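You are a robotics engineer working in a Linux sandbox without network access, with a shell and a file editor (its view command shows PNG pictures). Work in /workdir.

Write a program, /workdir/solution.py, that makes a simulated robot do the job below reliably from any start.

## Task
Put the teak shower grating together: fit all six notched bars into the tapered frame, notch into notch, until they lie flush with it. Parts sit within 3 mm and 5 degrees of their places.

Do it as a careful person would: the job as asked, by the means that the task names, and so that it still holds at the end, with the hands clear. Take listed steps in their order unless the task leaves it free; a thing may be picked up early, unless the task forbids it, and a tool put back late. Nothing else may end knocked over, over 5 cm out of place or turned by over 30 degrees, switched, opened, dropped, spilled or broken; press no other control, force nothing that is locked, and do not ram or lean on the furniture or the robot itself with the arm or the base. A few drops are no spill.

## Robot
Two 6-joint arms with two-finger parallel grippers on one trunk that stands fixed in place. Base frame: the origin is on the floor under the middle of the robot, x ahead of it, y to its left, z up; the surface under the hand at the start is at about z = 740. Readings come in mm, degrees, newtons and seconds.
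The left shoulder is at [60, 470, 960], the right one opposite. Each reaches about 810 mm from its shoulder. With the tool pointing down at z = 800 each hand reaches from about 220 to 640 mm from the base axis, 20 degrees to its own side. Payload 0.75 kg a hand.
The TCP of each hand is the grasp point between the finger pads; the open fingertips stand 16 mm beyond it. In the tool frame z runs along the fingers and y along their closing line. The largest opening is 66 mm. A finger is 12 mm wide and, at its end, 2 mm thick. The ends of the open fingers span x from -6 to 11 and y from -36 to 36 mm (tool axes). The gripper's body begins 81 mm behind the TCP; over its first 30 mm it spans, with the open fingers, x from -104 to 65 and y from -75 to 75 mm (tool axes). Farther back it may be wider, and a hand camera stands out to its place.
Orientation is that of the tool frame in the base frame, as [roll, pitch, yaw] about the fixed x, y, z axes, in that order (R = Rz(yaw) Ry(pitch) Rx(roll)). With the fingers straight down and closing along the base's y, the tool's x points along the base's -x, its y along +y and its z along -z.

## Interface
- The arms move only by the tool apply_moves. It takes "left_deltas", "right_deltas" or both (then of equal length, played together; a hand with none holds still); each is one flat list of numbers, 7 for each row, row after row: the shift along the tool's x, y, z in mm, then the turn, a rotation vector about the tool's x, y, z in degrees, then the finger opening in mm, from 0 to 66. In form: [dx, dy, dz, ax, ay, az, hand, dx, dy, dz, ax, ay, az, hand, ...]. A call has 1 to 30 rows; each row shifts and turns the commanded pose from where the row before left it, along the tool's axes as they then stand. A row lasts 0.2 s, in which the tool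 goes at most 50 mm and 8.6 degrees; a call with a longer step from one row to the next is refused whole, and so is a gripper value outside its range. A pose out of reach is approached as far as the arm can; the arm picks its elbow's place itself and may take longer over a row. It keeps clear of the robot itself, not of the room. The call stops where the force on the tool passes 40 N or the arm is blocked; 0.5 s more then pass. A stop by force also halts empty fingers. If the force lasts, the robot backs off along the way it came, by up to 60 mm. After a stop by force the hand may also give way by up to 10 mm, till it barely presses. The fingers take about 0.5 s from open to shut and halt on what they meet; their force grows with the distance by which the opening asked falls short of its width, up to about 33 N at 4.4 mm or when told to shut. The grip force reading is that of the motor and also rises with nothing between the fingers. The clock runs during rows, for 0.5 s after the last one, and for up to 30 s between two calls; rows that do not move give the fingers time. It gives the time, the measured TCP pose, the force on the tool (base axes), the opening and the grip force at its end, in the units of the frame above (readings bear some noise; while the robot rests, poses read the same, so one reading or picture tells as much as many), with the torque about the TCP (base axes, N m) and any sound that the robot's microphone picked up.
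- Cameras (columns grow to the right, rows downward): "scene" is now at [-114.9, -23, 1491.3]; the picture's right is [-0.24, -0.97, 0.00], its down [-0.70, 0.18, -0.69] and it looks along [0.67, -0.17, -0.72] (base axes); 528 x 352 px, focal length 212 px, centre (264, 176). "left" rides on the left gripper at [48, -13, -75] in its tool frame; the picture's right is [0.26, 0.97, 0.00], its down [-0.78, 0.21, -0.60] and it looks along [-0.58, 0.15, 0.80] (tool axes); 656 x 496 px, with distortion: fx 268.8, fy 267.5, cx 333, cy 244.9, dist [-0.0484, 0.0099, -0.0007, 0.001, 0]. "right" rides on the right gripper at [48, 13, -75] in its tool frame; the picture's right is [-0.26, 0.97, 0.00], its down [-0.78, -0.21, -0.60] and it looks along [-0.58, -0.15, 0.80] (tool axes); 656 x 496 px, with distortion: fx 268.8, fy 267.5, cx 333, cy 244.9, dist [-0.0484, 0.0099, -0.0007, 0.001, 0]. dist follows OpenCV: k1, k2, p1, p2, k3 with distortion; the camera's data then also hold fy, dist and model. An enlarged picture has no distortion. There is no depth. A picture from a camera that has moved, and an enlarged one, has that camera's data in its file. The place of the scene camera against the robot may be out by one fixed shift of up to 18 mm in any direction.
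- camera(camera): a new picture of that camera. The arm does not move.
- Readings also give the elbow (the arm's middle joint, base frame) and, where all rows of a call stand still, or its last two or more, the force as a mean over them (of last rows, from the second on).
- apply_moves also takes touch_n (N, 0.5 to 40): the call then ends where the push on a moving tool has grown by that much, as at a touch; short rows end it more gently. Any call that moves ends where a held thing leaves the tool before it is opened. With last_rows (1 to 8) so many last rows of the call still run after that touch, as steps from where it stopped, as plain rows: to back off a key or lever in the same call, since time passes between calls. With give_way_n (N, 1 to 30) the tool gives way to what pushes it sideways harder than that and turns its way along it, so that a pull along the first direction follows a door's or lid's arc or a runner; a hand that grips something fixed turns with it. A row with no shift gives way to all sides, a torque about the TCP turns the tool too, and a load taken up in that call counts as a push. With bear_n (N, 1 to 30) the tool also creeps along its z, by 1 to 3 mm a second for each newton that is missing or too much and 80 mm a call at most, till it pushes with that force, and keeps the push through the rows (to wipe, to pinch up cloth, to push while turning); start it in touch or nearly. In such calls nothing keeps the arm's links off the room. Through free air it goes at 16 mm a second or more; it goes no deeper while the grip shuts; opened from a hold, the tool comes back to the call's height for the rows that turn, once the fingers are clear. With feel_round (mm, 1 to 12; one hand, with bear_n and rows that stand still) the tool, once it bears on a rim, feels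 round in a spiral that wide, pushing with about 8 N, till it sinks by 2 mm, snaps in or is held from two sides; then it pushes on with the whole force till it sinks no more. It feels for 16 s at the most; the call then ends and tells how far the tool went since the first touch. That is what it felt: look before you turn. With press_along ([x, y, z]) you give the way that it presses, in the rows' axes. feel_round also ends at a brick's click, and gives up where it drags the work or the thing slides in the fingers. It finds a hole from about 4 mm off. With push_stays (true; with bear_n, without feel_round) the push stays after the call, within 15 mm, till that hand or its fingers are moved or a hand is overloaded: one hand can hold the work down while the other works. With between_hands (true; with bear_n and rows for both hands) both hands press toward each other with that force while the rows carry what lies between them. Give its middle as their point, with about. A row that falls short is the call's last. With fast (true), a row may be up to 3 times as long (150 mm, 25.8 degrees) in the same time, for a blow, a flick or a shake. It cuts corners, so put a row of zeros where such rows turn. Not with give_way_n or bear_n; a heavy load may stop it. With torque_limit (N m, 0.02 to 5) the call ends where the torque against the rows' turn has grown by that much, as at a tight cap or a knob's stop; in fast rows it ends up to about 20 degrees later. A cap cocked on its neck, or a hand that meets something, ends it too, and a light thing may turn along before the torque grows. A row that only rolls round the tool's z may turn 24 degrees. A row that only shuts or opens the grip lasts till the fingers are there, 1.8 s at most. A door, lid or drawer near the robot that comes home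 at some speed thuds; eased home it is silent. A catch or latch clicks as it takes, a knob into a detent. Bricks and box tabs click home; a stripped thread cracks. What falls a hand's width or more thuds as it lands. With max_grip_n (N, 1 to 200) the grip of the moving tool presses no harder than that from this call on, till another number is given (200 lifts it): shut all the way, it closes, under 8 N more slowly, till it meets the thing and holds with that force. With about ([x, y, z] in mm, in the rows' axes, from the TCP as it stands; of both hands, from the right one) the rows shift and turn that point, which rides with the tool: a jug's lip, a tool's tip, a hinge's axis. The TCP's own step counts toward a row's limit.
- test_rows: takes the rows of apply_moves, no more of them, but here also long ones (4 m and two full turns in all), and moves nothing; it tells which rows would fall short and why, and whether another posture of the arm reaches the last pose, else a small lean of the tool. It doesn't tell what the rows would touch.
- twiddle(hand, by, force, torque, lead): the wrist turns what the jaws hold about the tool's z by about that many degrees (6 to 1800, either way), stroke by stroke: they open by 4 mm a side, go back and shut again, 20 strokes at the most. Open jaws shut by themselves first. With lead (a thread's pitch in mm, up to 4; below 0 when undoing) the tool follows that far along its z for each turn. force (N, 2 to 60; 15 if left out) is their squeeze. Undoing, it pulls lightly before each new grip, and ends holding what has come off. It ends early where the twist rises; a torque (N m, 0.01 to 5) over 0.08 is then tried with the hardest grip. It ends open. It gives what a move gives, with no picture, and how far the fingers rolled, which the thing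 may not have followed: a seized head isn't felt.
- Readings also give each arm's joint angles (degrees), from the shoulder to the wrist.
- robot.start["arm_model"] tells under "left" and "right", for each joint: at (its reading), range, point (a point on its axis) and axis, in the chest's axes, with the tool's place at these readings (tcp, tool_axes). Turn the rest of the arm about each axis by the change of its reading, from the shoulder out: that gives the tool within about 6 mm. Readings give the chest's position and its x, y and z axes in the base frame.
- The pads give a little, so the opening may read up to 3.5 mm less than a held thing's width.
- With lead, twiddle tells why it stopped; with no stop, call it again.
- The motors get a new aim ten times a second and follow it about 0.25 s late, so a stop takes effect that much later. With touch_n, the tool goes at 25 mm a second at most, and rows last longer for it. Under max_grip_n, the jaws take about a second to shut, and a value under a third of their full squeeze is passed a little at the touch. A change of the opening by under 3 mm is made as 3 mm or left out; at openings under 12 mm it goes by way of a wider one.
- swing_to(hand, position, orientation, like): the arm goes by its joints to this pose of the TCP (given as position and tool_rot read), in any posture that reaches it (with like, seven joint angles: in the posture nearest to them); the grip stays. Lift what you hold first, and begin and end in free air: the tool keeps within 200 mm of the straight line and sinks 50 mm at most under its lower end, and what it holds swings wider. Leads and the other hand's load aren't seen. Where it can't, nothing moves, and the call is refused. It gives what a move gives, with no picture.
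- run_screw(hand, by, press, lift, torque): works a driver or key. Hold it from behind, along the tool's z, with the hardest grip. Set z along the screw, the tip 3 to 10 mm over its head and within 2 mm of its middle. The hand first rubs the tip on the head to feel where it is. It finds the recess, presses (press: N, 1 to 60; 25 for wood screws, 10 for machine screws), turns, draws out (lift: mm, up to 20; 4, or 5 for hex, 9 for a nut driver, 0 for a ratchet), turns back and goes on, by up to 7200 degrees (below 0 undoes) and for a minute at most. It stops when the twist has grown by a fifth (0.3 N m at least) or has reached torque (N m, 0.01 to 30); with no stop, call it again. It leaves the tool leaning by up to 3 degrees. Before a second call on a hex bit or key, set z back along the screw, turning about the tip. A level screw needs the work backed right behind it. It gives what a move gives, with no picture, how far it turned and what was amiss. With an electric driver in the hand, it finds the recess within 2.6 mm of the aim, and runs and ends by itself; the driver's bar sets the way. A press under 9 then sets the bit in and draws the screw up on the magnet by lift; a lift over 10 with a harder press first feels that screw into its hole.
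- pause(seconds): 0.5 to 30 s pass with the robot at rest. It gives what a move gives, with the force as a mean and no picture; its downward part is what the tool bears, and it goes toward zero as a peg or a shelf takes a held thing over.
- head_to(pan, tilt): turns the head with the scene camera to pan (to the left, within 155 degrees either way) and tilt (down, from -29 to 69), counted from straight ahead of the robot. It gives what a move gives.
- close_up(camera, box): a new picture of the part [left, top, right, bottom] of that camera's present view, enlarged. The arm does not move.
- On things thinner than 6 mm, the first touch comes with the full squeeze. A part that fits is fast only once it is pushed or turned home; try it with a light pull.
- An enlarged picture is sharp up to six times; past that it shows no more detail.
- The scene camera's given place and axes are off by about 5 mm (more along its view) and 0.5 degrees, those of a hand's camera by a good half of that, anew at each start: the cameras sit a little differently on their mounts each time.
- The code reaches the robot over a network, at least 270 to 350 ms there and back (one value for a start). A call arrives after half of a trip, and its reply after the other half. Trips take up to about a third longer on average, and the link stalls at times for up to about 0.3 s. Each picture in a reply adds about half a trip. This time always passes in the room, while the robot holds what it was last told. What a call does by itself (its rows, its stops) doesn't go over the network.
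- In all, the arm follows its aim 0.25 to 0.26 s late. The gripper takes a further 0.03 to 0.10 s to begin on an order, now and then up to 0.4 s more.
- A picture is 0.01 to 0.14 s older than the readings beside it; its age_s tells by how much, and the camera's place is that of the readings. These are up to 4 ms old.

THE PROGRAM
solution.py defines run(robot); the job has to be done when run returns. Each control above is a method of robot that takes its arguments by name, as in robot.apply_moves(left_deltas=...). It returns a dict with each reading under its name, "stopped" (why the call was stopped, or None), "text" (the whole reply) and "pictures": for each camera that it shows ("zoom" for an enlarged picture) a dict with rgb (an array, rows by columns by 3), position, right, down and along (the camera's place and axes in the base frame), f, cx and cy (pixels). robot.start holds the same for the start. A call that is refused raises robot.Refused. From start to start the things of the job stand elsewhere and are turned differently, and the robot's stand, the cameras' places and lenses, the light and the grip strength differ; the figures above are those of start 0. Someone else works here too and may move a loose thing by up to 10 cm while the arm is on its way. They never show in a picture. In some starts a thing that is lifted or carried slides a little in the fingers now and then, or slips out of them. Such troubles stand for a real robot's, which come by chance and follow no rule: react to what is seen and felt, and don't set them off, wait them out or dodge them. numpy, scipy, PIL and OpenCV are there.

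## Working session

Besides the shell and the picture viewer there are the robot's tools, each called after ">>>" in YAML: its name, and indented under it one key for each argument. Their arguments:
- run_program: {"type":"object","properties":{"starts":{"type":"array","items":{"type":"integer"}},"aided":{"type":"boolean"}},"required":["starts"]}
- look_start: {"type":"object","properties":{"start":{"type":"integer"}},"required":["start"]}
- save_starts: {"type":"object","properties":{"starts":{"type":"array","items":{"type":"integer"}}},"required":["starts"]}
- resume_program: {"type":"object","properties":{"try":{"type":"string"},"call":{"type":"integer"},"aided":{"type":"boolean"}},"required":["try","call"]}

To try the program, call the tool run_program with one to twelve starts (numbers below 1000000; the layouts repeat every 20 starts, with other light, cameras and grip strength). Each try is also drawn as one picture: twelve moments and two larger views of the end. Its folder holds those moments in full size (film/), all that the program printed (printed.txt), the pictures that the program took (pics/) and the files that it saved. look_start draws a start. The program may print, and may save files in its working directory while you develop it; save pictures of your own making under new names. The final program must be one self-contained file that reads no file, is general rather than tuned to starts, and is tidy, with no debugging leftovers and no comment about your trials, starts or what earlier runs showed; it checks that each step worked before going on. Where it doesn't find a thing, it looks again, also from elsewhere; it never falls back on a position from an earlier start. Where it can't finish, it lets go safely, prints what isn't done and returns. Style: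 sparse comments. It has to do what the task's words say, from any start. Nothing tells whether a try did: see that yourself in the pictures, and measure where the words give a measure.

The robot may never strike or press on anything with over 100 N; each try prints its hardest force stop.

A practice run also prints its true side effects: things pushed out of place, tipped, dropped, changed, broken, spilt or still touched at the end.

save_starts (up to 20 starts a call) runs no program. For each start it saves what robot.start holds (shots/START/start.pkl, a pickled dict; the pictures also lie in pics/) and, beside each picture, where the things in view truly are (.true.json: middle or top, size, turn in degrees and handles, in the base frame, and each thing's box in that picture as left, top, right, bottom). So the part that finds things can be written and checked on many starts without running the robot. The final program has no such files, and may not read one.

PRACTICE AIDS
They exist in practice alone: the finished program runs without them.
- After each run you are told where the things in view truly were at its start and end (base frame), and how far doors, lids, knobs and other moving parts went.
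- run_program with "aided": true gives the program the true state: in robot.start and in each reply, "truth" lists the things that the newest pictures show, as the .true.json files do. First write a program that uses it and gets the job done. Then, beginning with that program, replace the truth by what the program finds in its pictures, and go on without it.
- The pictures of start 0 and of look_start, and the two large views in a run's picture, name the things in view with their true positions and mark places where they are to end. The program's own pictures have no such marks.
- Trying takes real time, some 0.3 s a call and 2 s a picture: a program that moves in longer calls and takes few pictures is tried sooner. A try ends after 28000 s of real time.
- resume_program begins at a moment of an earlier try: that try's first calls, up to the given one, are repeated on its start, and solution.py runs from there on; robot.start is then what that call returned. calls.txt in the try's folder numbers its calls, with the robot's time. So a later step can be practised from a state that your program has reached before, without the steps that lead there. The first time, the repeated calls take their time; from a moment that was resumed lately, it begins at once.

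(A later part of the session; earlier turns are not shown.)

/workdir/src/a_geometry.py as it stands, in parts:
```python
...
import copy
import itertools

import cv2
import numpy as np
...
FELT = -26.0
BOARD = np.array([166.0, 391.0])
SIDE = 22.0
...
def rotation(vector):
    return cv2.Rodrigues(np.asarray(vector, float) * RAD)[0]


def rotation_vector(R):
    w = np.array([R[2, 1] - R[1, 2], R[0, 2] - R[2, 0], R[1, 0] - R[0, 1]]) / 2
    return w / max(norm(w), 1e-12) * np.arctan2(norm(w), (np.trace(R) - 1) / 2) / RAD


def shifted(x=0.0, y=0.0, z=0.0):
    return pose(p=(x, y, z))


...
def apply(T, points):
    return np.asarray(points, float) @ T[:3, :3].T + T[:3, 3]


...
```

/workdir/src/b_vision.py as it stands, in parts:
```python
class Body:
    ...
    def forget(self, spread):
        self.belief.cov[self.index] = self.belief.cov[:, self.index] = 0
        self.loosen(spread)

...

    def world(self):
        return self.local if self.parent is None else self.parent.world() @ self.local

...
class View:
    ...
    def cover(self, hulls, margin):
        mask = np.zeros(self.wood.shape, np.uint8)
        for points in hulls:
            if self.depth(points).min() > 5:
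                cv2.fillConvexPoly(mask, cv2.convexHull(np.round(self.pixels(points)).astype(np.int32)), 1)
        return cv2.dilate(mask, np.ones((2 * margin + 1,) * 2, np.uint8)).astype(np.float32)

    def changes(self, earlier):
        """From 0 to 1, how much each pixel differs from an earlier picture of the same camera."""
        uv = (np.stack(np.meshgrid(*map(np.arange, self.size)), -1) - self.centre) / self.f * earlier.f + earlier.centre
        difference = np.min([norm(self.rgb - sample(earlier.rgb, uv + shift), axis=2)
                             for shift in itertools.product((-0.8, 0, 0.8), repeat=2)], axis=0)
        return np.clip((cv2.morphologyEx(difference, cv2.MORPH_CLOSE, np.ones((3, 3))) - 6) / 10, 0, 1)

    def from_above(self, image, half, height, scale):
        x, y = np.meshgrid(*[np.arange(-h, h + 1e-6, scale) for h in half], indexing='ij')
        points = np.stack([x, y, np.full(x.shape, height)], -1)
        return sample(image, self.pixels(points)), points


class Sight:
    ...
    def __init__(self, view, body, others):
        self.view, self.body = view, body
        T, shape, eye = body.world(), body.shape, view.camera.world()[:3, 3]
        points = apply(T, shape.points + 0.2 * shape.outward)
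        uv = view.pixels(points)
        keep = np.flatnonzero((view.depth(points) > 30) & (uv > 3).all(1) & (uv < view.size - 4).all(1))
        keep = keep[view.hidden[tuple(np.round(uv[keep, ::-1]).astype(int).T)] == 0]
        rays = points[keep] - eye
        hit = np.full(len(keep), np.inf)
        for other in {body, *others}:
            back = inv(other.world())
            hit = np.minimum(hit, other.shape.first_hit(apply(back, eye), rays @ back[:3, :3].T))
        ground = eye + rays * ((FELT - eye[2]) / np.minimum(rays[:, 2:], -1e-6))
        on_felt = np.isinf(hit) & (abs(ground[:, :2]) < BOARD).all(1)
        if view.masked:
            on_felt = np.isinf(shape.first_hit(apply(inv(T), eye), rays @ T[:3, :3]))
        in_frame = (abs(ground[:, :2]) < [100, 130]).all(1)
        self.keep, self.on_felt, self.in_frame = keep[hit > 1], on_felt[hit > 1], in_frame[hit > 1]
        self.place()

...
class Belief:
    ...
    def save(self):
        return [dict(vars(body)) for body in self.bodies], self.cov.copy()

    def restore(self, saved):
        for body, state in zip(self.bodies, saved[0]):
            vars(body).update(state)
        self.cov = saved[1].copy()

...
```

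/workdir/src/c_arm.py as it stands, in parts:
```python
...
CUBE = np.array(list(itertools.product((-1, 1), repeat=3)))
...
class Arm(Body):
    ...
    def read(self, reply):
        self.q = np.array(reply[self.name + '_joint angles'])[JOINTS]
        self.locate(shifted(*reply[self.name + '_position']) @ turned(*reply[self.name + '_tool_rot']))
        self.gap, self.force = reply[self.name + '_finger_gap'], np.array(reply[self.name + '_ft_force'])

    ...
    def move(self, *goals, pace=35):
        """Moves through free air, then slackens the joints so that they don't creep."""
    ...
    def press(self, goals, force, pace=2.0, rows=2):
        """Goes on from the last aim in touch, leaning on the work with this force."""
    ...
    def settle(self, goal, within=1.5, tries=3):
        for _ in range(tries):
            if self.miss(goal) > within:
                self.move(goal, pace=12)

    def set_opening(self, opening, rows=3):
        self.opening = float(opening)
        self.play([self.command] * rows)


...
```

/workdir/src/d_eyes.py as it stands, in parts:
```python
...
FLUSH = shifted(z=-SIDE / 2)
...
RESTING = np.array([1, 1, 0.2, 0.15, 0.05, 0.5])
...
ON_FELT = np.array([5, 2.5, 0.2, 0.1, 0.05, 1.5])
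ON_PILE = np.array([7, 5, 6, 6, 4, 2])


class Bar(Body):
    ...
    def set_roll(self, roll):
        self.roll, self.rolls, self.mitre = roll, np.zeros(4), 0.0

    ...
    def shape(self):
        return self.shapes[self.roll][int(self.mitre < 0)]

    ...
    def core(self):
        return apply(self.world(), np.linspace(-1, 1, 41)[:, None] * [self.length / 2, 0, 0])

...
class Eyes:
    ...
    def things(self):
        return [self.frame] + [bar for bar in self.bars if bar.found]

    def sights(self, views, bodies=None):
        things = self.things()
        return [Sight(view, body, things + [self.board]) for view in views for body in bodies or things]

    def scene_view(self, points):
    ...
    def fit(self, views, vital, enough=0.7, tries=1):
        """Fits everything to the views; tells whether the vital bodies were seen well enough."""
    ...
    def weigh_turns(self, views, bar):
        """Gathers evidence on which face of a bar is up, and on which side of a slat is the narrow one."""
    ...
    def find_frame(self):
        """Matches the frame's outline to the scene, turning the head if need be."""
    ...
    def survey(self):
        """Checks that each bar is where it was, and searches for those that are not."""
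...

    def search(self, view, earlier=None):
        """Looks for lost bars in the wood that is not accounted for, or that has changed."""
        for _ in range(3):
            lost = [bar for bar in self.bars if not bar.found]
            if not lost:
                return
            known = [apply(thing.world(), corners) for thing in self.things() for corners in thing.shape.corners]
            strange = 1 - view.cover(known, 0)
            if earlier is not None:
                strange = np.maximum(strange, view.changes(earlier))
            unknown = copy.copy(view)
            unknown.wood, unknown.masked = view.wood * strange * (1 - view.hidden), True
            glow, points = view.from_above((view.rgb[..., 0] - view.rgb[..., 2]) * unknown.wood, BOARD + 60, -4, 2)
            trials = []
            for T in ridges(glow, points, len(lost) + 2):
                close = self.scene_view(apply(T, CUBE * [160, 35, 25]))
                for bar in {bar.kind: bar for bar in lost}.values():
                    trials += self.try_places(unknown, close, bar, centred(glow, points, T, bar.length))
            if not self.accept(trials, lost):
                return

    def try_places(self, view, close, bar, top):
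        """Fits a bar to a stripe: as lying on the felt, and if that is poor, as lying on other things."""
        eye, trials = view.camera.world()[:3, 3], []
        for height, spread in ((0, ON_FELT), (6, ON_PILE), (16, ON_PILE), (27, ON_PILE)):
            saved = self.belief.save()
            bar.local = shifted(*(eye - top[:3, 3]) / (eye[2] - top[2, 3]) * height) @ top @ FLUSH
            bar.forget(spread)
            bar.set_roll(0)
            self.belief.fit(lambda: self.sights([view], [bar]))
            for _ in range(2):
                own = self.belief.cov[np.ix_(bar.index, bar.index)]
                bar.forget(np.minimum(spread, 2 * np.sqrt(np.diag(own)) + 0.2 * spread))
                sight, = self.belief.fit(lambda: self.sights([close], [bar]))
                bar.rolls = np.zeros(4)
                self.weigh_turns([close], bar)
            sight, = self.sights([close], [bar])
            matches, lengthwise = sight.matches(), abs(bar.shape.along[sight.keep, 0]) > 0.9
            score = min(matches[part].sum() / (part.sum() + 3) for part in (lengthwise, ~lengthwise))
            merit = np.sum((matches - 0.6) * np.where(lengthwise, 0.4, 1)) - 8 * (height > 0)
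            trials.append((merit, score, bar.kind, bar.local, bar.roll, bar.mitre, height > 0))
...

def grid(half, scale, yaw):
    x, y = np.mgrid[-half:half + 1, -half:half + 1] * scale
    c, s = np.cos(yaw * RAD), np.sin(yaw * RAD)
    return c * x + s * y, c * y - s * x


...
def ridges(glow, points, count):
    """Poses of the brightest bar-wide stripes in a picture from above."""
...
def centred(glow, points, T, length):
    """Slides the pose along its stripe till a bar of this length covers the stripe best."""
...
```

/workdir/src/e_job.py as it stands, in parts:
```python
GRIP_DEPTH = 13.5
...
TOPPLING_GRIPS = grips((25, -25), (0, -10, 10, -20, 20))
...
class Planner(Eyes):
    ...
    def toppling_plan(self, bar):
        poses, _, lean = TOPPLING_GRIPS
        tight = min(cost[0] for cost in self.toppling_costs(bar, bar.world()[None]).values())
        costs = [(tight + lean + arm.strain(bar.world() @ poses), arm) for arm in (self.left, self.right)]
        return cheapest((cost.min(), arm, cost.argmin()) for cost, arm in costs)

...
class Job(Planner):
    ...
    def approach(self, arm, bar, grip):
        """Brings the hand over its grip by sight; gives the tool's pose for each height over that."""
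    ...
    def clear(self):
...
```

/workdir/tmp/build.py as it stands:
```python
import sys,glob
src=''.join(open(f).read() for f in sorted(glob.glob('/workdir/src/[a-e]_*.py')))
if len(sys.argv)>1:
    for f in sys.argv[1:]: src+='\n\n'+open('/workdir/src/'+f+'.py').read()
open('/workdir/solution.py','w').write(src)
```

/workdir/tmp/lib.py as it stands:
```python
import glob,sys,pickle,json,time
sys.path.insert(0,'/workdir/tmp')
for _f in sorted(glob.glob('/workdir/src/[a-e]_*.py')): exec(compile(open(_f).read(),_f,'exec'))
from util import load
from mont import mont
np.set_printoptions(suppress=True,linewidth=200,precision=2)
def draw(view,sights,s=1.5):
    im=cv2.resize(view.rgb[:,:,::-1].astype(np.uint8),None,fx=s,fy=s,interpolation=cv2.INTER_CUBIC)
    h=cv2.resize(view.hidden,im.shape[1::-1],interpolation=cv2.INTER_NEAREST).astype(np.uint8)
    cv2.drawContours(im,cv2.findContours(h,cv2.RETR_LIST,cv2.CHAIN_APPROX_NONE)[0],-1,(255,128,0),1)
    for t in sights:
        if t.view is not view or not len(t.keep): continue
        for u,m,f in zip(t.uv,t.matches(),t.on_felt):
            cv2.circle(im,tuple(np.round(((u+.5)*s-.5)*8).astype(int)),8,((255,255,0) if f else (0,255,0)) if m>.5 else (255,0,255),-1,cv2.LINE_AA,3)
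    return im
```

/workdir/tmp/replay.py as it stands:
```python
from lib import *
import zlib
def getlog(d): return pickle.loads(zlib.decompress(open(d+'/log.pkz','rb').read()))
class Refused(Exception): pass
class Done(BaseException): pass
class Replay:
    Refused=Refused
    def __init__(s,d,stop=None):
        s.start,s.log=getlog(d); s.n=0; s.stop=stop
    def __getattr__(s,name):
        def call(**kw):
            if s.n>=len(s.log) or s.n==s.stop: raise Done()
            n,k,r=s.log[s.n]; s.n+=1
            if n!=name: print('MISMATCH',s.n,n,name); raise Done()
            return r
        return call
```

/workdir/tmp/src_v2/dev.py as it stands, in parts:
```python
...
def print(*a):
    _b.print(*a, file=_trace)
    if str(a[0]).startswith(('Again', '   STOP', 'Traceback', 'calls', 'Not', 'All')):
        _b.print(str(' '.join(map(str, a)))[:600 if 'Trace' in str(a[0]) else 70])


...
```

View /workdir/tmp/m.png

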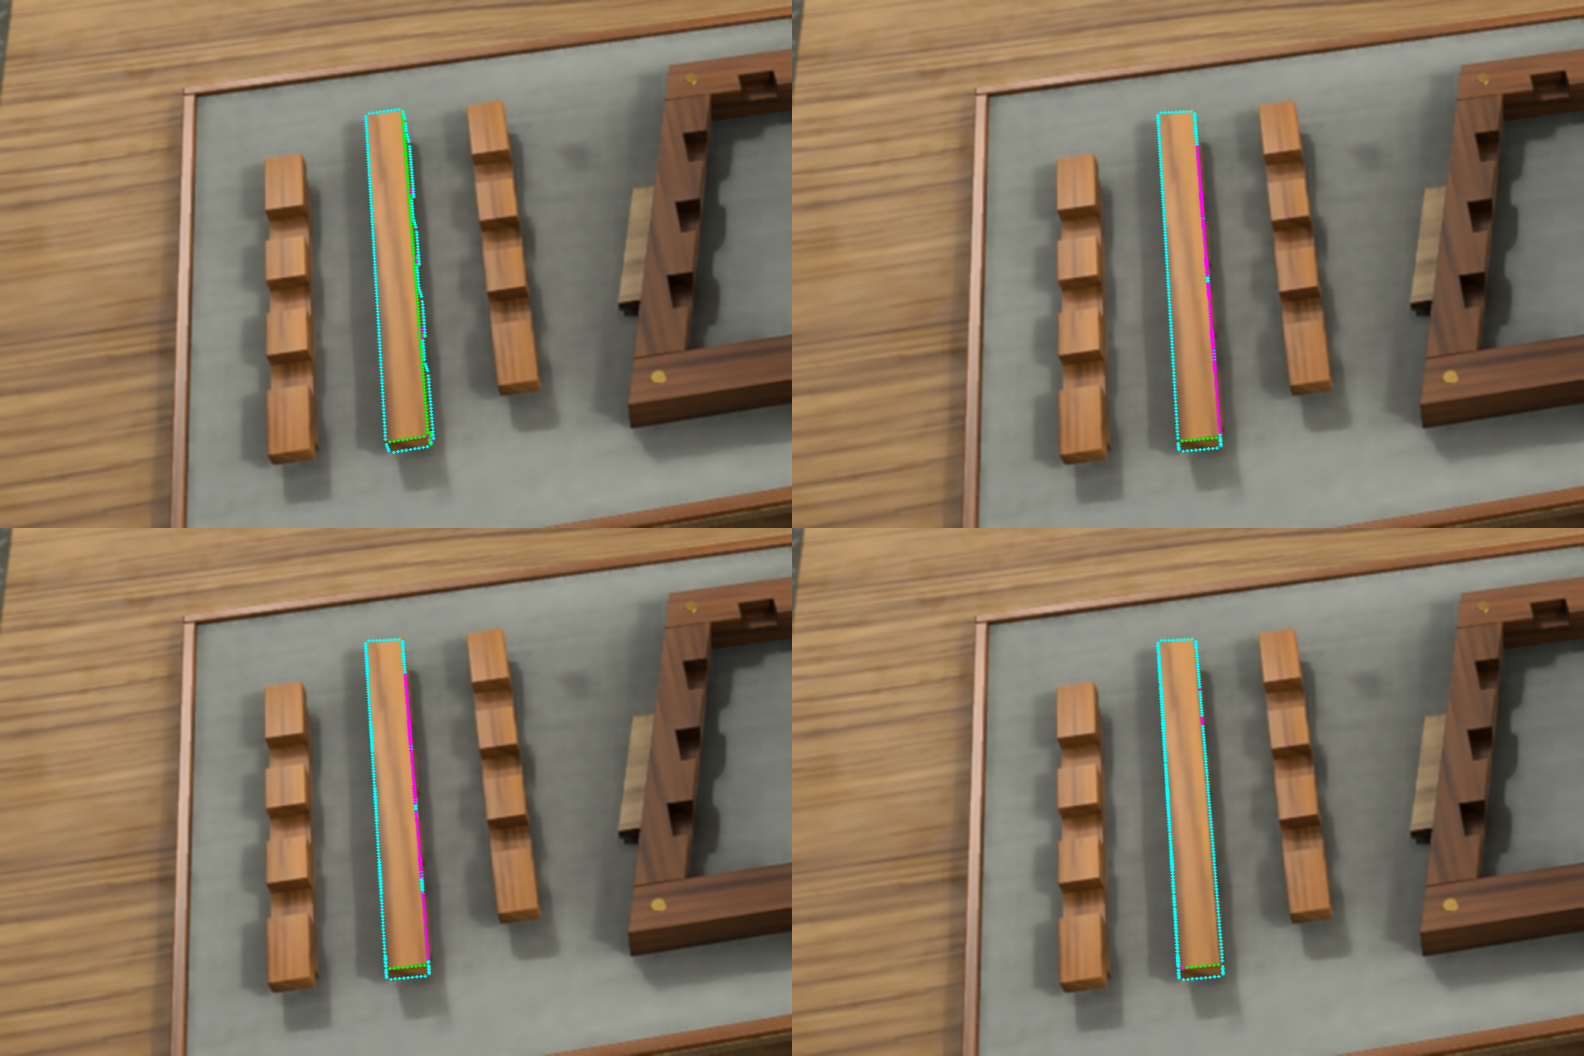

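```bash
cd /workdir && python3 - <<'EOF'
s=open('src/d_eyes.py').read()
a=s.index("    def search(self, view, earlier=None):")
b=s.index("def grid(")
new='''    def search(self, view, earlier=None):
        """Looks for lost bars in the wood that is not accounted for, or that has changed."""
        while lost := [bar for bar in self.bars if not bar.found]:
            known = [apply(thing.world(), corners) for thing in self.things() for corners in thing.shape.corners]
            strange = 1 - view.cover(known, 0)
            if earlier is not None:
                strange = np.maximum(strange, view.changes(earlier))
            unknown = copy.copy(view)
            unknown.wood, unknown.masked = view.wood * strange * (1 - view.hidden), True
            glow, points = view.from_above((view.rgb[..., 0] - view.rgb[..., 2]) * unknown.wood, BOARD + 60, -4, 2)
            kinds, guesses = {bar.kind: bar for bar in lost}.values(), []
            for T in ridges(glow, points, len(lost) + 1):
                close = self.scene_view(apply(T, CUBE * [160, 35, 25]))
                for height in (0, 6, 16, 27):
                    new = [self.guess(unknown, close, bar, centred(glow, points, T, bar.length), height) for bar in kinds]
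                    guesses += new
                    if max(guess.score for guess in new) > 0.85:
                        break
            if not self.accept(guesses, lost):
                return

    def guess(self, view, close, bar, top, height):
        """Fits a bar to a stripe, as lying on the felt or about this much higher."""
        saved, eye = self.belief.save(), view.camera.world()[:3, 3]
        spread, ray = ON_PILE if height else ON_FELT, (eye - top[:3, 3]) / (eye[2] - top[2, 3])
        bar.local = shifted(*ray * height) @ top @ FLUSH
        bar.forget(spread)
        bar.set_roll(0)
        self.belief.fit(lambda: self.sights([view], [bar]))
        for _ in range(2):
            bar.forget(np.minimum(spread, 2 * np.sqrt(np.diag(bar.cov())) + 0.2 * spread))
            self.belief.fit(lambda: self.sights([close], [bar]))
            bar.rolls = np.zeros(4)
            self.weigh_turns([close], bar)
        sight, = self.sights([close], [bar])
        matches, lengthwise, hover = sight.matches(), abs(bar.shape.along[sight.keep, 0]) > 0.9, self.hover(bar)
        score = min(matches[part].sum() / (part.sum() + 3) for part in (lengthwise, ~lengthwise)) * (hover < 9)
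        merit = np.sum((matches - 0.6) * np.where(lengthwise, 0.4, 1)) - 8 * (height > 0) - 2 * hover
        depth = np.r_[ray @ bar.local[:3, :3], 0, 0, 0] * 4 * (height > 0)
        guess = Guess(merit, score, bar.kind, bar.local, bar.roll, bar.mitre, 4 * bar.cov() + np.outer(depth, depth))
        self.belief.restore(saved)
        return guess

    def hover(self, bar):
        """How far a half of the bar hangs over what lies under it, or the bar sinks into the felt."""
        points, along = apply(bar.world(), bar.shape.points), bar.shape.points[:, 0]
        ground, sky = np.full(len(points), FELT), bar.world()[:3, 3] + [0, 0, 5000]
        for thing in self.things() + [self.board]:
            ground = np.maximum(ground, sky[2] + thing.first_hit(sky, points - sky) * (points[:, 2] - sky[2]))
        gaps = [(points[:, 2] - ground)[side * along > -12].min() for side in (1, -1)]
        return max(*gaps, FELT - points[:, 2].min(), 0)

    def accept(self, guesses, lost):
        eye = self.head.world()[:3, 3]
        for guess in sorted(guesses, key=lambda guess: -guess.merit):
            bar = next((bar for bar in lost if bar.kind == guess.kind and not bar.found), None)
            if bar is None or guess.score < 0.62:
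                continue
            bar.local = guess.pose
            clash = sum((abs(apply(inv(other.world()), bar.core())) < [other.length / 2, 14, 9]).all(1).sum()
                        for other in self.bars if other.found)
            hidden = sum(np.isfinite(other.first_hit(eye, bar.core() - eye)).mean() for other in lost if other.found)
            print('   trial', guess.kind, round(guess.merit), round(guess.score, 2), bar.local[:3, 3], rotation_vector(bar.local[:3, :3]), guess.roll, clash, round(hidden, 2), round(self.hover(bar), 1))
            if clash < 12 and hidden < 0.6:
                bar.set_roll(guess.roll)
                bar.found, bar.mitre = True, guess.mitre
                bar.forget(RESTING / 2)
                self.belief.cov[np.ix_(bar.index, bar.index)] += guess.cov
        return any(bar.found for bar in lost)


'''
s=s[:a]+new+s[b:]
s=s.replace("ON_PILE = np.array([7, 5, 6, 6, 4, 2])\n","ON_PILE = np.array([7, 5, 6, 6, 4, 2])\nGuess = namedtuple('Guess', 'merit score kind pose roll mitre cov')\n")
open('src/d_eyes.py','w').write(s)
s=open('src/a_geometry.py').read()
s=s.replace("import itertools\n","import itertools\nfrom collections import namedtuple\n")
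open('src/a_geometry.py','w').write(s)
s=open('src/b_vision.py').read()
s=s.replace('''    def world(self):
        return self.local if''','''    def cov(self):
        return self.belief.cov[np.ix_(self.index, self.index)]

    def first_hit(self, origin, rays):
        back = inv(self.world())
        return self.shape.first_hit(apply(back, origin), rays @ back[:3, :3].T)

    def world(self):
        return self.local if''')
s=s.replace('''        hit = np.full(len(keep), np.inf)
        for other in {body, *others}:
            back = inv(other.world())
            hit = np.minimum(hit, other.shape.first_hit(apply(back, eye), rays @ back[:3, :3].T))
''','''        hit = np.min([other.first_hit(eye, rays) for other in {body, *others}], axis=0)
''')
s=s.replace("on_felt = np.isinf(shape.first_hit(apply(inv(T), eye), rays @ T[:3, :3]))","on_felt = np.isinf(body.first_hit(eye, rays))")
open('src/b_vision.py','w').write(s)
EOF
cat > src/x_topple.py <<'EOF'
def experiment(robot):
    job = Job(robot)
    job.clear(); job.find_frame(); job.survey()
    def show():
        print('Again survey', [(b.kind[:3], b.found and b.world()[:3, 3].round().astype(int).tolist(), b.roll, round(float(b.mitre))) for b in job.bars])
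    show()
    def topple_bar(self, bar, arm, choice, side):
        back = 6.0
        arm.opening = 40.0
        goal = self.approach(arm, bar, shifted(0, side * (SIDE / 2 + 2.3 - back), GRIP_DEPTH) @ TOPPLING_GRIPS[0][choice])
        arm.set_opening(0)
        arm.move(goal(4), pace=6)
        arm.settle(goal(3), 1)
        def snap(name):
            print('  ', name, robot.n, apply(inv(bar.world()) @ arm.world(), [4, 0, 14.4]), arm.force, arm.gap)
            robot.close_up(camera=arm.name, box=[200, 100, 460, 300])
            self.scene_view(apply(bar.world(), CUBE * [60, 30, 30]))
        snap('over')
        arm.press([goal(0)], [0, 0, -3], 1)
        snap('touch')
        across, tip = bar.world()[:3, 1] * side, np.array([0, -back, SIDE])
        arc = [rotation([-angle, 0, 0]) @ tip - tip for angle in range(10, 71, 10)]
        for part in (arc[:2], arc[2:4], arc[4:]):
            arm.press([shifted(*across * y + [0, 0, z]) @ goal(0) for _, y, z in part], [0, 0, -3], 1.5)
            snap('roll')
        bar.found = False
        arm.move(shifted(*across * 5 + [0, 0, 5]) @ arm.world(), shifted(*across * 5 + [0, 0, 30]) @ arm.world(), pace=5)
        arm.opening = 40.0
    for kind, y in (('long slat', -340), ('bearer', 334)):
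        bar = min((b for b in job.bars if b.kind == kind and b.found), key=lambda b: abs(b.world()[1, 3] - y))
        for i in range(2):
            try:
                if not bar.found: break
                side = np.sign(bar.world()[1, 1]) * np.sign(y) * (1 if i % 2 == 0 else -1)
                job.toppling_costs = lambda bar, places: {side: np.zeros(len(places))}
                cost, arm, choice = job.toppling_plan(bar)
                print('topple', kind, arm.name, side, robot.n)
                topple_bar(job, bar, arm, choice, side)
            except Trouble as t:
                print('Again', t)
            job.clear(); job.survey(); show()
EOF
python3 tmp/build.py dev x_topple
```

```text
(no output)
```

>>> run_program:
  starts: [3]

```text
start 3: the program ran to its end; ended at 205 s after 158 calls; force stops 0; side effects: none; picture: runs/012_start3/film.png
truly, at the start (base frame, mm): notched teak bearer middle [395.0, 135.0, 763.0], turned -90.0 degrees; notched teak bearer middle [405.0, -480.0, 763.0], turned -90.0 degrees; notched teak bearer middle [415.0, 15.0, 763.0], turned -90.0 degrees; long teak cross slat middle [405.0, -540.0, 763.0], turned 0.0 degrees; medium teak cross slat middle [405.0, 75.0, 763.0], turned 180.0 degrees; short teak cross slat middle [405.0, -420.0, 763.0], turned 180.0 degrees; teak grating frame middle [405.0, -200.0, 765.0], turned -90.0 degrees; grating work board middle [405.0, -200.0, 750.0], turned -90.0 degrees
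truly, at the end (base frame, mm): notched teak bearer middle [394.0, 138.0, 763.0], turned -89.0 degrees; notched teak bearer middle [405.0, -480.0, 763.0], turned -90.0 degrees; notched teak bearer middle [415.0, 15.0, 763.0], turned -90.0 degrees; long teak cross slat middle [405.0, -560.0, 763.0], turned 1.0 degrees; medium teak cross slat middle [405.0, 75.0, 763.0], turned 180.0 degrees; short teak cross slat middle [405.0, -420.0, 763.0], turned 180.0 degrees
Again survey [('bea', [10, 214, -15], 0, 0), ('bea', [0, -279, -15], 0
Again survey [('bea', [10, 214, -15], 0, 0), ('bea', [0, -279, -15], 0
Again survey [('bea', [10, 214, -15], 0, 0), ('bea', [0, -279, -15], 0
Again survey [('bea', [10, 214, -15], 0, 0), ('bea', [0, -280, -15], 0
Again survey [('bea', [10, 214, -15], 0, 0), ('bea', [0, -280, -15], 0
calls 158 cpu 17
```

```bash
cd /workdir/tmp && cat ../runs/012_start3/trace.txt && cat > pics2.py <<'EOF'
import sys
from replay import *
d=sys.argv[1]; ns=eval(sys.argv[2]); cols=int(sys.argv[3]); W=int(sys.argv[4]) if len(sys.argv)>4 else 380
s,log=getlog(d); ims=[]
for i in ns:
    n,k,r=log[i-1]
    if n=='close_up':
        im=r['pictures']['zoom']['rgb'][:,:,::-1].copy()
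        im=cv2.resize(im,(W,int(im.shape[0]*W/im.shape[1])),interpolation=cv2.INTER_AREA)
        im=np.pad(im,((0,int(W*.78)-im.shape[0]),(0,0),(0,0)))
        cv2.putText(im,'%d %s'%(i,k['camera']),(5,20),0,.6,(0,255,255),2); ims.append(im)
while len(ims)%cols: ims.append(ims[0]*0)
cv2.imwrite('/workdir/tmp/m.png',np.vstack([np.hstack(ims[i:i+cols]) for i in range(0,len(ims),cols)]))
EOF
```

```text
   trial bearer 100 0.98 [ 10.25 214.33 -15.03] [0.05 0.01 0.04] 0 0 0 0.1
   trial bearer 92 0.93 [   0.27 -279.11  -15.02] [-0.05  0.01 -0.05] 0 0 0.0 0.0
   trial long slat 91 0.95 [   0.19 -338.97  -15.03] [-0.01  0.01  0.04] 0 0 0.0 0.1
   trial bearer 80 0.86 [ -9.61 334.13 -15.02] [0.01 0.01 0.09] 0 0 0.0 0.0
   trial short slat 78 0.95 [   0.36 -219.44  -15.02] [-0.02  0.01 -0.01] 0 0 0.0 0.0
   trial medium slat 66 0.81 [  0.39 274.2  -15.04] [0.01 0.01 0.1 ] 0 0 0.0 0.1
Again survey [('bea', [10, 214, -15], 0, 0), ('bea', [0, -279, -15], 0, 0), ('bea', [-10, 334, -15], 0, 0), ('lon', [0, -339, -15], 0, 19), ('med', [0, 274, -15], 0, 1), ('sho', [0, -219, -15], 0, -11)]
topple long slat right -1.0 16
   over 31 [26.06 -6.35 14.29] [ 0.8  0.7 -0.8] 0.0
   touch 34 [25.21 -6.6  12.89] [ 1.6 -0.2 18.8] 0.0
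   roll 37 [ 24.91 -16.95  12.7 ] [-1.4 -1.1  6.3] 0.0
   roll 40 [ 24.4  -25.24   7.9 ] [-1.2 -1.   2.4] 0.0
   roll 43 [ 23.69 -34.16   1.14] [-3.4 -1.7  4.3] 0.0
   trial long slat 104 0.89 [   0.35 -359.03  -15.05] [-0.02  0.02  0.92] 1 0 0 0.1
Again survey [('bea', [10, 214, -15], 0, 0), ('bea', [0, -279, -15], 0, 0), ('bea', [-10, 334, -15], 0, 0), ('lon', [0, -359, -15], 1, 32), ('med', [0, 274, -15], 0, 4), ('sho', [0, -220, -15], 0, -15)]
topple long slat right 1.0 52
   over 65 [24.24  6.82 13.89] [0.3 0.  0. ] 0.0
   touch 68 [24.73  6.02 12.97] [-0.7  0.1 12.7] 0.0
   roll 71 [24.81 14.37 12.66] [ 3.9 -0.4 -0.2] 0.0
   roll 74 [23.06 21.84  6.73] [ 0.3 -0.6  1.2] 0.0
   roll 77 [22.59 31.12  0.53] [0.  0.3 0.7] 0.0
   trial long slat 104 0.89 [   0.35 -359.03  -15.05] [-0.02  0.02  0.94] 1 0 0 0.1
Again survey [('bea', [10, 214, -15], 0, 0), ('bea', [0, -279, -15], 0, 0), ('bea', [-10, 334, -15], 0, 0), ('lon', [0, -359, -15], 1, 34), ('med', [0, 274, -15], 0, 7), ('sho', [0, -220, -15], 0, -17)]
topple bearer left 1.0 86
   over 101 [24.2   6.94 12.91] [-0.5  0.5  0. ] 0.0
   touch 104 [23.81  7.52 11.82] [ 0.8 -0.5 14.4] 0.0
   roll 107 [23.65 15.33 11.14] [ 2.5 -1.9  3.5] 0.0
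   roll 110 [21.86 26.67  4.62] [ 3.3 -3.1 -1.3] 0.0
   roll 113 [20.6  34.83 -3.33] [-1.2  0.4  0.7] 0.0
   trial bearer 82 0.88 [ -9.7  333.63 -15.02] [ 0.01  0.01 -0.02] 0 0 0 0.0
Again survey [('bea', [10, 214, -15], 0, 0), ('bea', [0, -280, -15], 0, 0), ('bea', [-10, 334, -15], 0, 0), ('lon', [0, -359, -15], 1, 44), ('med', [0, 274, -15], 0, 9), ('sho', [0, -220, -15], 0, -18)]
topple bearer left -1.0 122
   over 137 [ 25.53 -11.96  16.32] [-0.7  1.3  0.6] 0.0
   touch 140 [ 24.54 -10.24  11.75] [ 0.9 -3.6 12.9] 0.0
   roll 143 [ 24.16 -13.45  11.44] [-2.2  3.   4.8] 0.0
   roll 146 [ 23.26 -22.11   8.17] [-2.8  1.3  3.2] 0.0
   roll 149 [ 21.46 -30.05  -3.74] [-2.9  3.5  0.1] 0.0
   trial bearer 80 0.86 [-11.13 337.52 -15.02] [0.01 0.01 1.31] 0 0 0 0.0
Again survey [('bea', [10, 214, -15], 0, 0), ('bea', [0, -280, -15], 0, 0), ('bea', [-11, 338, -15], 0, 0), ('lon', [0, -359, -15], 1, 55), ('med', [0, 274, -15], 0, 11), ('sho', [0, -220, -15], 0, -19)]
calls 158 cpu 17
```

```bash
cd /workdir/tmp && python3 pics2.py ../runs/012_start3 "[b+3*i+k for b in (32,66,102,138) for k in (0,1) for i in range(5)]" 5 330
```

```text
(no output)
```

View /workdir/tmp/m.png

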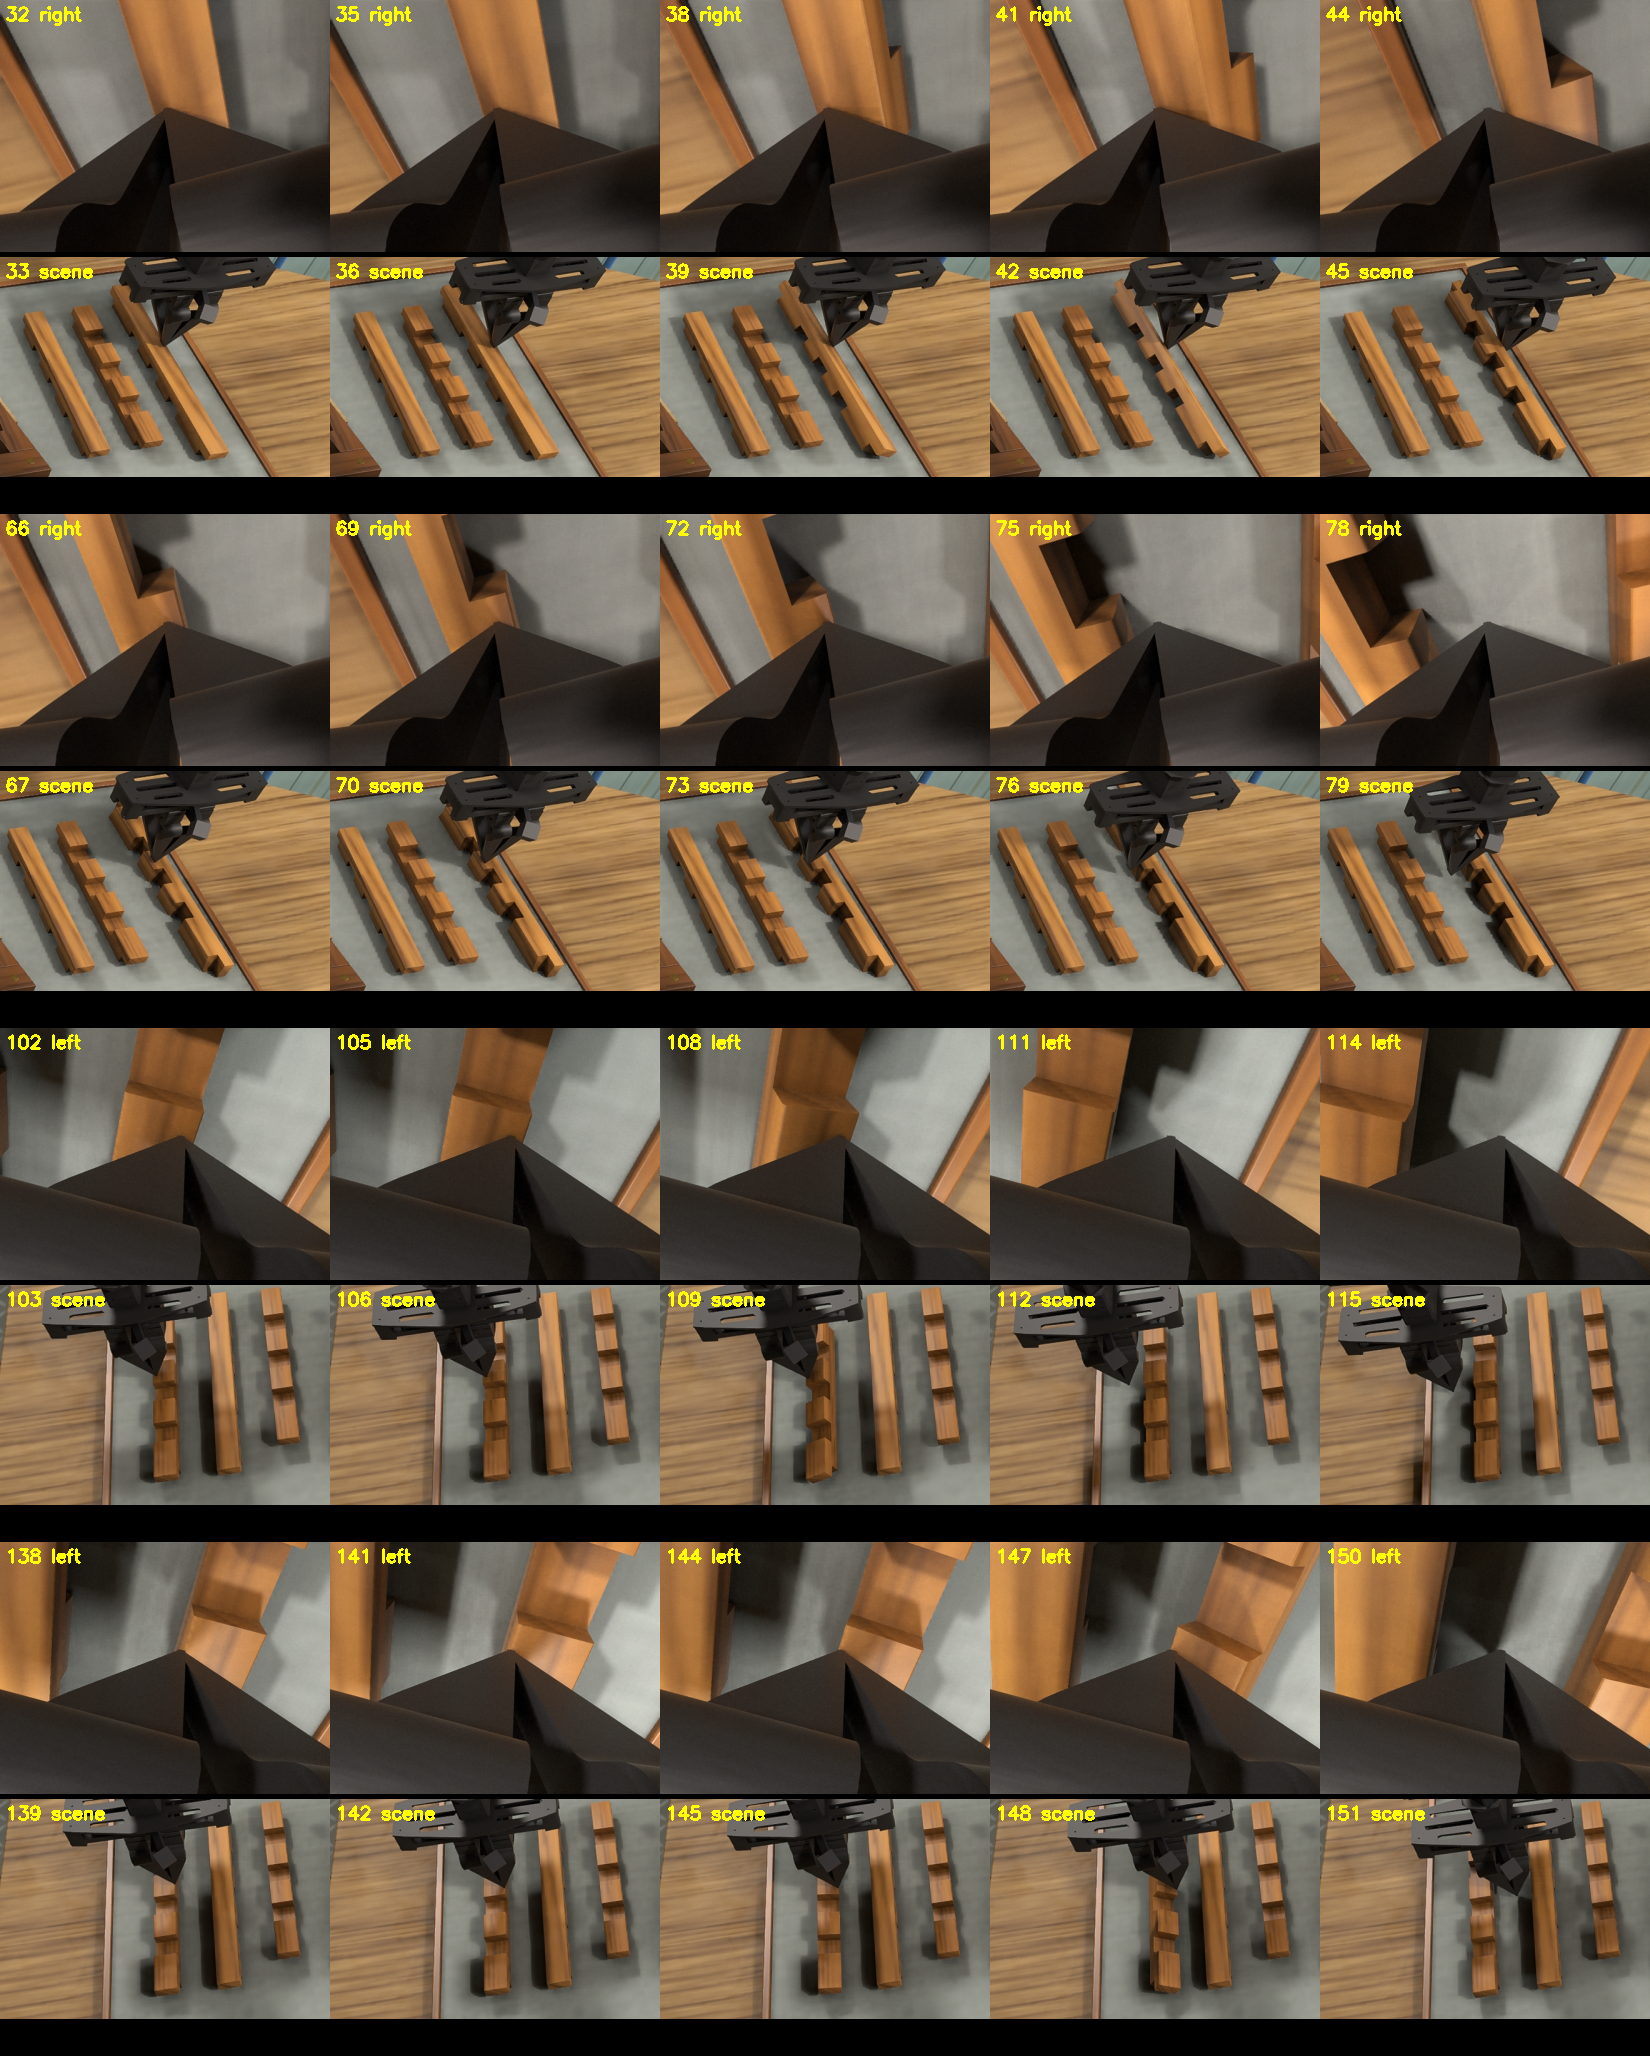

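```bash
cd /workdir && cat > src/x_topple.py <<'EOF'
def experiment(robot):
    job = Job(robot)
    job.clear(); job.find_frame(); job.survey()
    def show(bar):
        print('Again', bar.found and bar.world()[:3, 3].round().astype(int).tolist(), bar.roll, round(float(bar.mitre)))
    def snap(name, arm, bar):
        print('  ', name, robot.n, apply(inv(bar.world()) @ arm.world(), [4, 0, 16]), arm.force, arm.gap)
        robot.close_up(camera=arm.name, box=[170, 70, 490, 310])
    def press_roll(self, bar, arm, choice, side):
        back = 7.0
        arm.opening = 40.0
        goal = self.approach(arm, bar, shifted(0, side * (SIDE / 2 + 2.3 - back), GRIP_DEPTH + 1.5) @ TOPPLING_GRIPS[0][choice])
        arm.set_opening(0)
        arm.move(goal(4), pace=6)
        arm.settle(goal(3), 1)
        snap('over', arm, bar)
        arm.press([goal(0)], [0, 0, -6], 1)
        snap('touch', arm, bar)
        across, tip = bar.world()[:3, 1] * side, np.array([0, -back, SIDE])
        arc = [rotation([-angle, 0, 0]) @ tip - tip for angle in range(10, 71, 10)]
        for part in (arc[:2], arc[2:4], arc[4:]):
            arm.press([shifted(*across * y + [0, 0, min(z, -y / 50)]) @ goal(0) for _, y, z in part], [0, 0, -9], 1.5)
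            snap('roll', arm, bar)
        bar.found = False
        arm.move(shifted(*across * 5 + [0, 0, 5]) @ arm.world(), shifted(*across * 5 + [0, 0, 30]) @ arm.world(), pace=5)
        arm.opening = 40.0
    def pad_roll(self, bar, arm, choice, side):
        arm.opening = 40.0
        goal = self.approach(arm, bar, shifted(0, side * (20 - 11 - 3), GRIP_DEPTH + 1.5 - 6) @ TOPPLING_GRIPS[0][choice])
        arm.move(goal(8), pace=6)
        arm.settle(goal(8), 1)
        arm.move(goal(0), pace=4)
        snap('beside', arm, bar)
        across, tip = bar.world()[:3, 1] * side, np.array([0, -SIDE, SIDE - 6])
        arc = [rotation([-angle, 0, 0]) @ tip - tip + [0, 3, 0] for angle in range(0, 71, 10)]
        for part in (arc[:2], arc[2:4], arc[4:6], arc[6:]):
            arm.press([shifted(*across * y + [0, 0, z]) @ goal(0) for _, y, z in part], [0, 0, 0], 1.5)
            snap('roll', arm, bar)
        bar.found = False
        arm.move(shifted(z=30) @ arm.world(), pace=5)
    for kind, y in (('long slat', -340), ('bearer', 334)):
        bar = min((b for b in job.bars if b.kind == kind and b.found), key=lambda b: abs(b.world()[1, 3] - y))
        y0 = bar.world()[1, 3]
        for i, method in enumerate((press_roll, press_roll, pad_roll, pad_roll)):
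            try:
                if not bar.found: break
                side = np.sign(bar.world()[1, 1]) * np.sign(y) * (1 if abs(bar.world()[1, 3]) < abs(y0) + 10 else -1)
                job.toppling_costs = lambda bar, places: {side: np.zeros(len(places))}
                cost, arm, choice = job.toppling_plan(bar)
                print('topple', method.__name__, kind, arm.name, side, robot.n)
                method(job, bar, arm, choice, side)
            except Trouble as t:
                print('Again', t)
            job.clear(); job.survey(); show(bar)
EOF
python3 tmp/build.py dev x_topple
```

```text
(no output)
```

>>> run_program:
  starts: [3]

```text
start 3: the program ran to its end; ended at 368 s after 264 calls; force stops 0; side effects: none; picture: runs/013_start3/film.png
truly, at the start (base frame, mm): notched teak bearer middle [395.0, 135.0, 763.0], turned -90.0 degrees; notched teak bearer middle [405.0, -480.0, 763.0], turned -90.0 degrees; notched teak bearer middle [415.0, 15.0, 763.0], turned -90.0 degrees; long teak cross slat middle [405.0, -540.0, 763.0], turned 0.0 degrees; medium teak cross slat middle [405.0, 75.0, 763.0], turned 180.0 degrees; short teak cross slat middle [405.0, -420.0, 763.0], turned 180.0 degrees; teak grating frame middle [405.0, -200.0, 765.0], turned -90.0 degrees; grating work board middle [405.0, -200.0, 750.0], turned -90.0 degrees
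truly, at the end (base frame, mm): notched teak bearer middle [395.0, 129.0, 763.0], turned -88.0 degrees; notched teak bearer middle [405.0, -480.0, 763.0], turned -90.0 degrees; notched teak bearer middle [415.0, 15.0, 763.0], turned -90.0 degrees; long teak cross slat middle [404.0, -551.0, 763.0], turned 3.0 degrees; medium teak cross slat middle [405.0, 75.0, 763.0], turned 180.0 degrees; short teak cross slat middle [405.0, -420.0, 763.0], turned 180.0 degrees
Again [-1, -352, -15] 1 32
Again [-1, -352, -15] 1 30
Again [-3, -326, -15] 0 13
Again [-1, -350, -15] 1 33
Again [-10, 330, -15] 0 0
Again [-10, 328, -15] 0 0
Again [-10, 328, -15] 0 0
Again [-10, 329, -15] 0 0
calls 264 cpu 25
```

```bash
cd /workdir/tmp && grep -v trial ../runs/013_start3/trace.txt; python3 pics2.py ../runs/013_start3 "[$(grep -E '^   (over|touch|roll|beside)' ../runs/013_start3/trace.txt | awk '{printf "%d,", $2+1}')]" 5 280
```

```text
topple press_roll long slat right -1.0 16
   over 31 [26.29 -5.81 15.58] [-1.3 -0.5 -0.3] 0.0
   touch 33 [22.11 -6.54 11.47] [-0.7  2.1 21.3] 0.0
   roll 35 [ 21.85 -21.34   9.55] [-0.4 -4.5 11.3] 0.0
   roll 37 [ 18.12 -23.6    1.94] [-1.4  0.5  1.6] 0.0
   roll 39 [ 15.72 -31.72  -5.37] [-2.5 -0.2  0.9] 0.0
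Again [-1, -352, -15] 1 32
topple press_roll long slat right 1.0 47
   over 62 [22.21  7.07 13.29] [ 0.2 -1.1 -0.2] 0.0
   touch 64 [22.9   6.73 11.4 ] [-5.3  1.7 10.3] 0.0
   roll 66 [23.21 14.18 11.1 ] [ 2.8 -0.4  5.6] 0.0
   roll 68 [22.01 21.36  9.89] [ 1.6 -1.6  0.2] 0.0
   roll 70 [19.54 31.82 -3.94] [-0.2 -0.4  1.9] 0.0
Again [-1, -352, -15] 1 30
topple pad_roll long slat right 1.0 78
   beside 94 [22.97  2.45  2.62] [0.  0.  0.3] 40.0
   roll 96 [24.22 12.14  8.32] [ 2.8  0.6 -1.8] 40.2
   roll 98 [24.37 20.03 13.1 ] [ 3.  -0.1 -2.3] 40.0
   roll 100 [24.77 28.78 15.2 ] [ 1.7  0.5 -1.8] 40.0
   roll 102 [24.7 40.  15. ] [ 0.5 -0.5 -0.6] 40.0
Again [-3, -326, -15] 0 13
topple pad_roll long slat right -1.0 110
   beside 126 [25.05 -3.34  4.59] [ 1.   0.1 -0.5] 40.0
   roll 128 [ 25.16 -12.28   7.98] [-0.6  0.8 -2.7] 40.0
   roll 130 [ 24.9  -20.67  15.49] [ 0.8  0.3 -0.9] 40.0
   roll 132 [ 23.53 -28.61  14.66] [-2.4  0.9  0. ] 40.0
   roll 134 [ 23.43 -37.88  14.18] [-2.   0.9  0.3] 40.0
Again [-1, -350, -15] 1 33
topple press_roll bearer left 1.0 142
   over 157 [25.02  5.99 14.11] [-1.   0.7 -0.2] 0.0
   touch 159 [23.9   6.71 10.4 ] [ 0.8 -0.8 12.9] 0.0
   roll 161 [23.48 23.48  6.51] [2.8 2.5 6.1] 0.0
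   roll 163 [16.99 27.88 -0.46] [ 2.7 -2.5 -1.5] 0.0
   roll 165 [15.11 38.65 -9.61] [ 1.3 -1.8  0.4] 0.0
Again [-10, 330, -15] 0 0
topple press_roll bearer left 1.0 173
   over 188 [23.47  7.34 10.08] [ 2.2 -1.4  5. ] 0.0
   touch 190 [23.59  7.34 10.3 ] [-1.2  1.2  7.6] 0.0
   roll 192 [22.83 17.6   9.41] [ 1.9 -0.8  4.9] 0.0
   roll 194 [19.36 27.63  1.61] [ 3.6 -1.8 -0.8] 0.0
   roll 196 [19.07 35.12 -4.72] [ 1.8 -1.5  0.4] 0.0
Again [-10, 328, -15] 0 0
topple pad_roll bearer left 1.0 204
   beside 220 [25.    5.92  3.35] [ 0.6 -1.2 -0.4] 40.0
   roll 222 [25.34 10.48 10.  ] [ 2.7 -2.4 -1.8] 40.0
   roll 224 [25.77 18.42 15.48] [ 3. -4. -2.] 40.0
   roll 226 [25.77 28.28 17.35] [ 2.6 -3.7 -1.4] 40.0
   roll 228 [25.12 37.28 16.31] [ 3.7 -3.8 -1.2] 40.0
Again [-10, 328, -15] 0 0
topple pad_roll bearer left 1.0 236
   beside 248 [23.81  7.79  3.72] [ 0.9 -0.8 -0.3] 40.0
   roll 250 [24.88 11.04  9.43] [ 2.4 -3.3 -2.1] 40.0
   roll 252 [24.25 20.18 14.32] [ 3.1 -2.5 -1.5] 40.0
   roll 254 [23.55 27.84 16.39] [ 3.  -3.6 -1.8] 40.0
   roll 256 [24.99 38.21 15.27] [ 3.6 -2.  -1.1] 40.0
Again [-10, 329, -15] 0 0
calls 264 cpu 25
```

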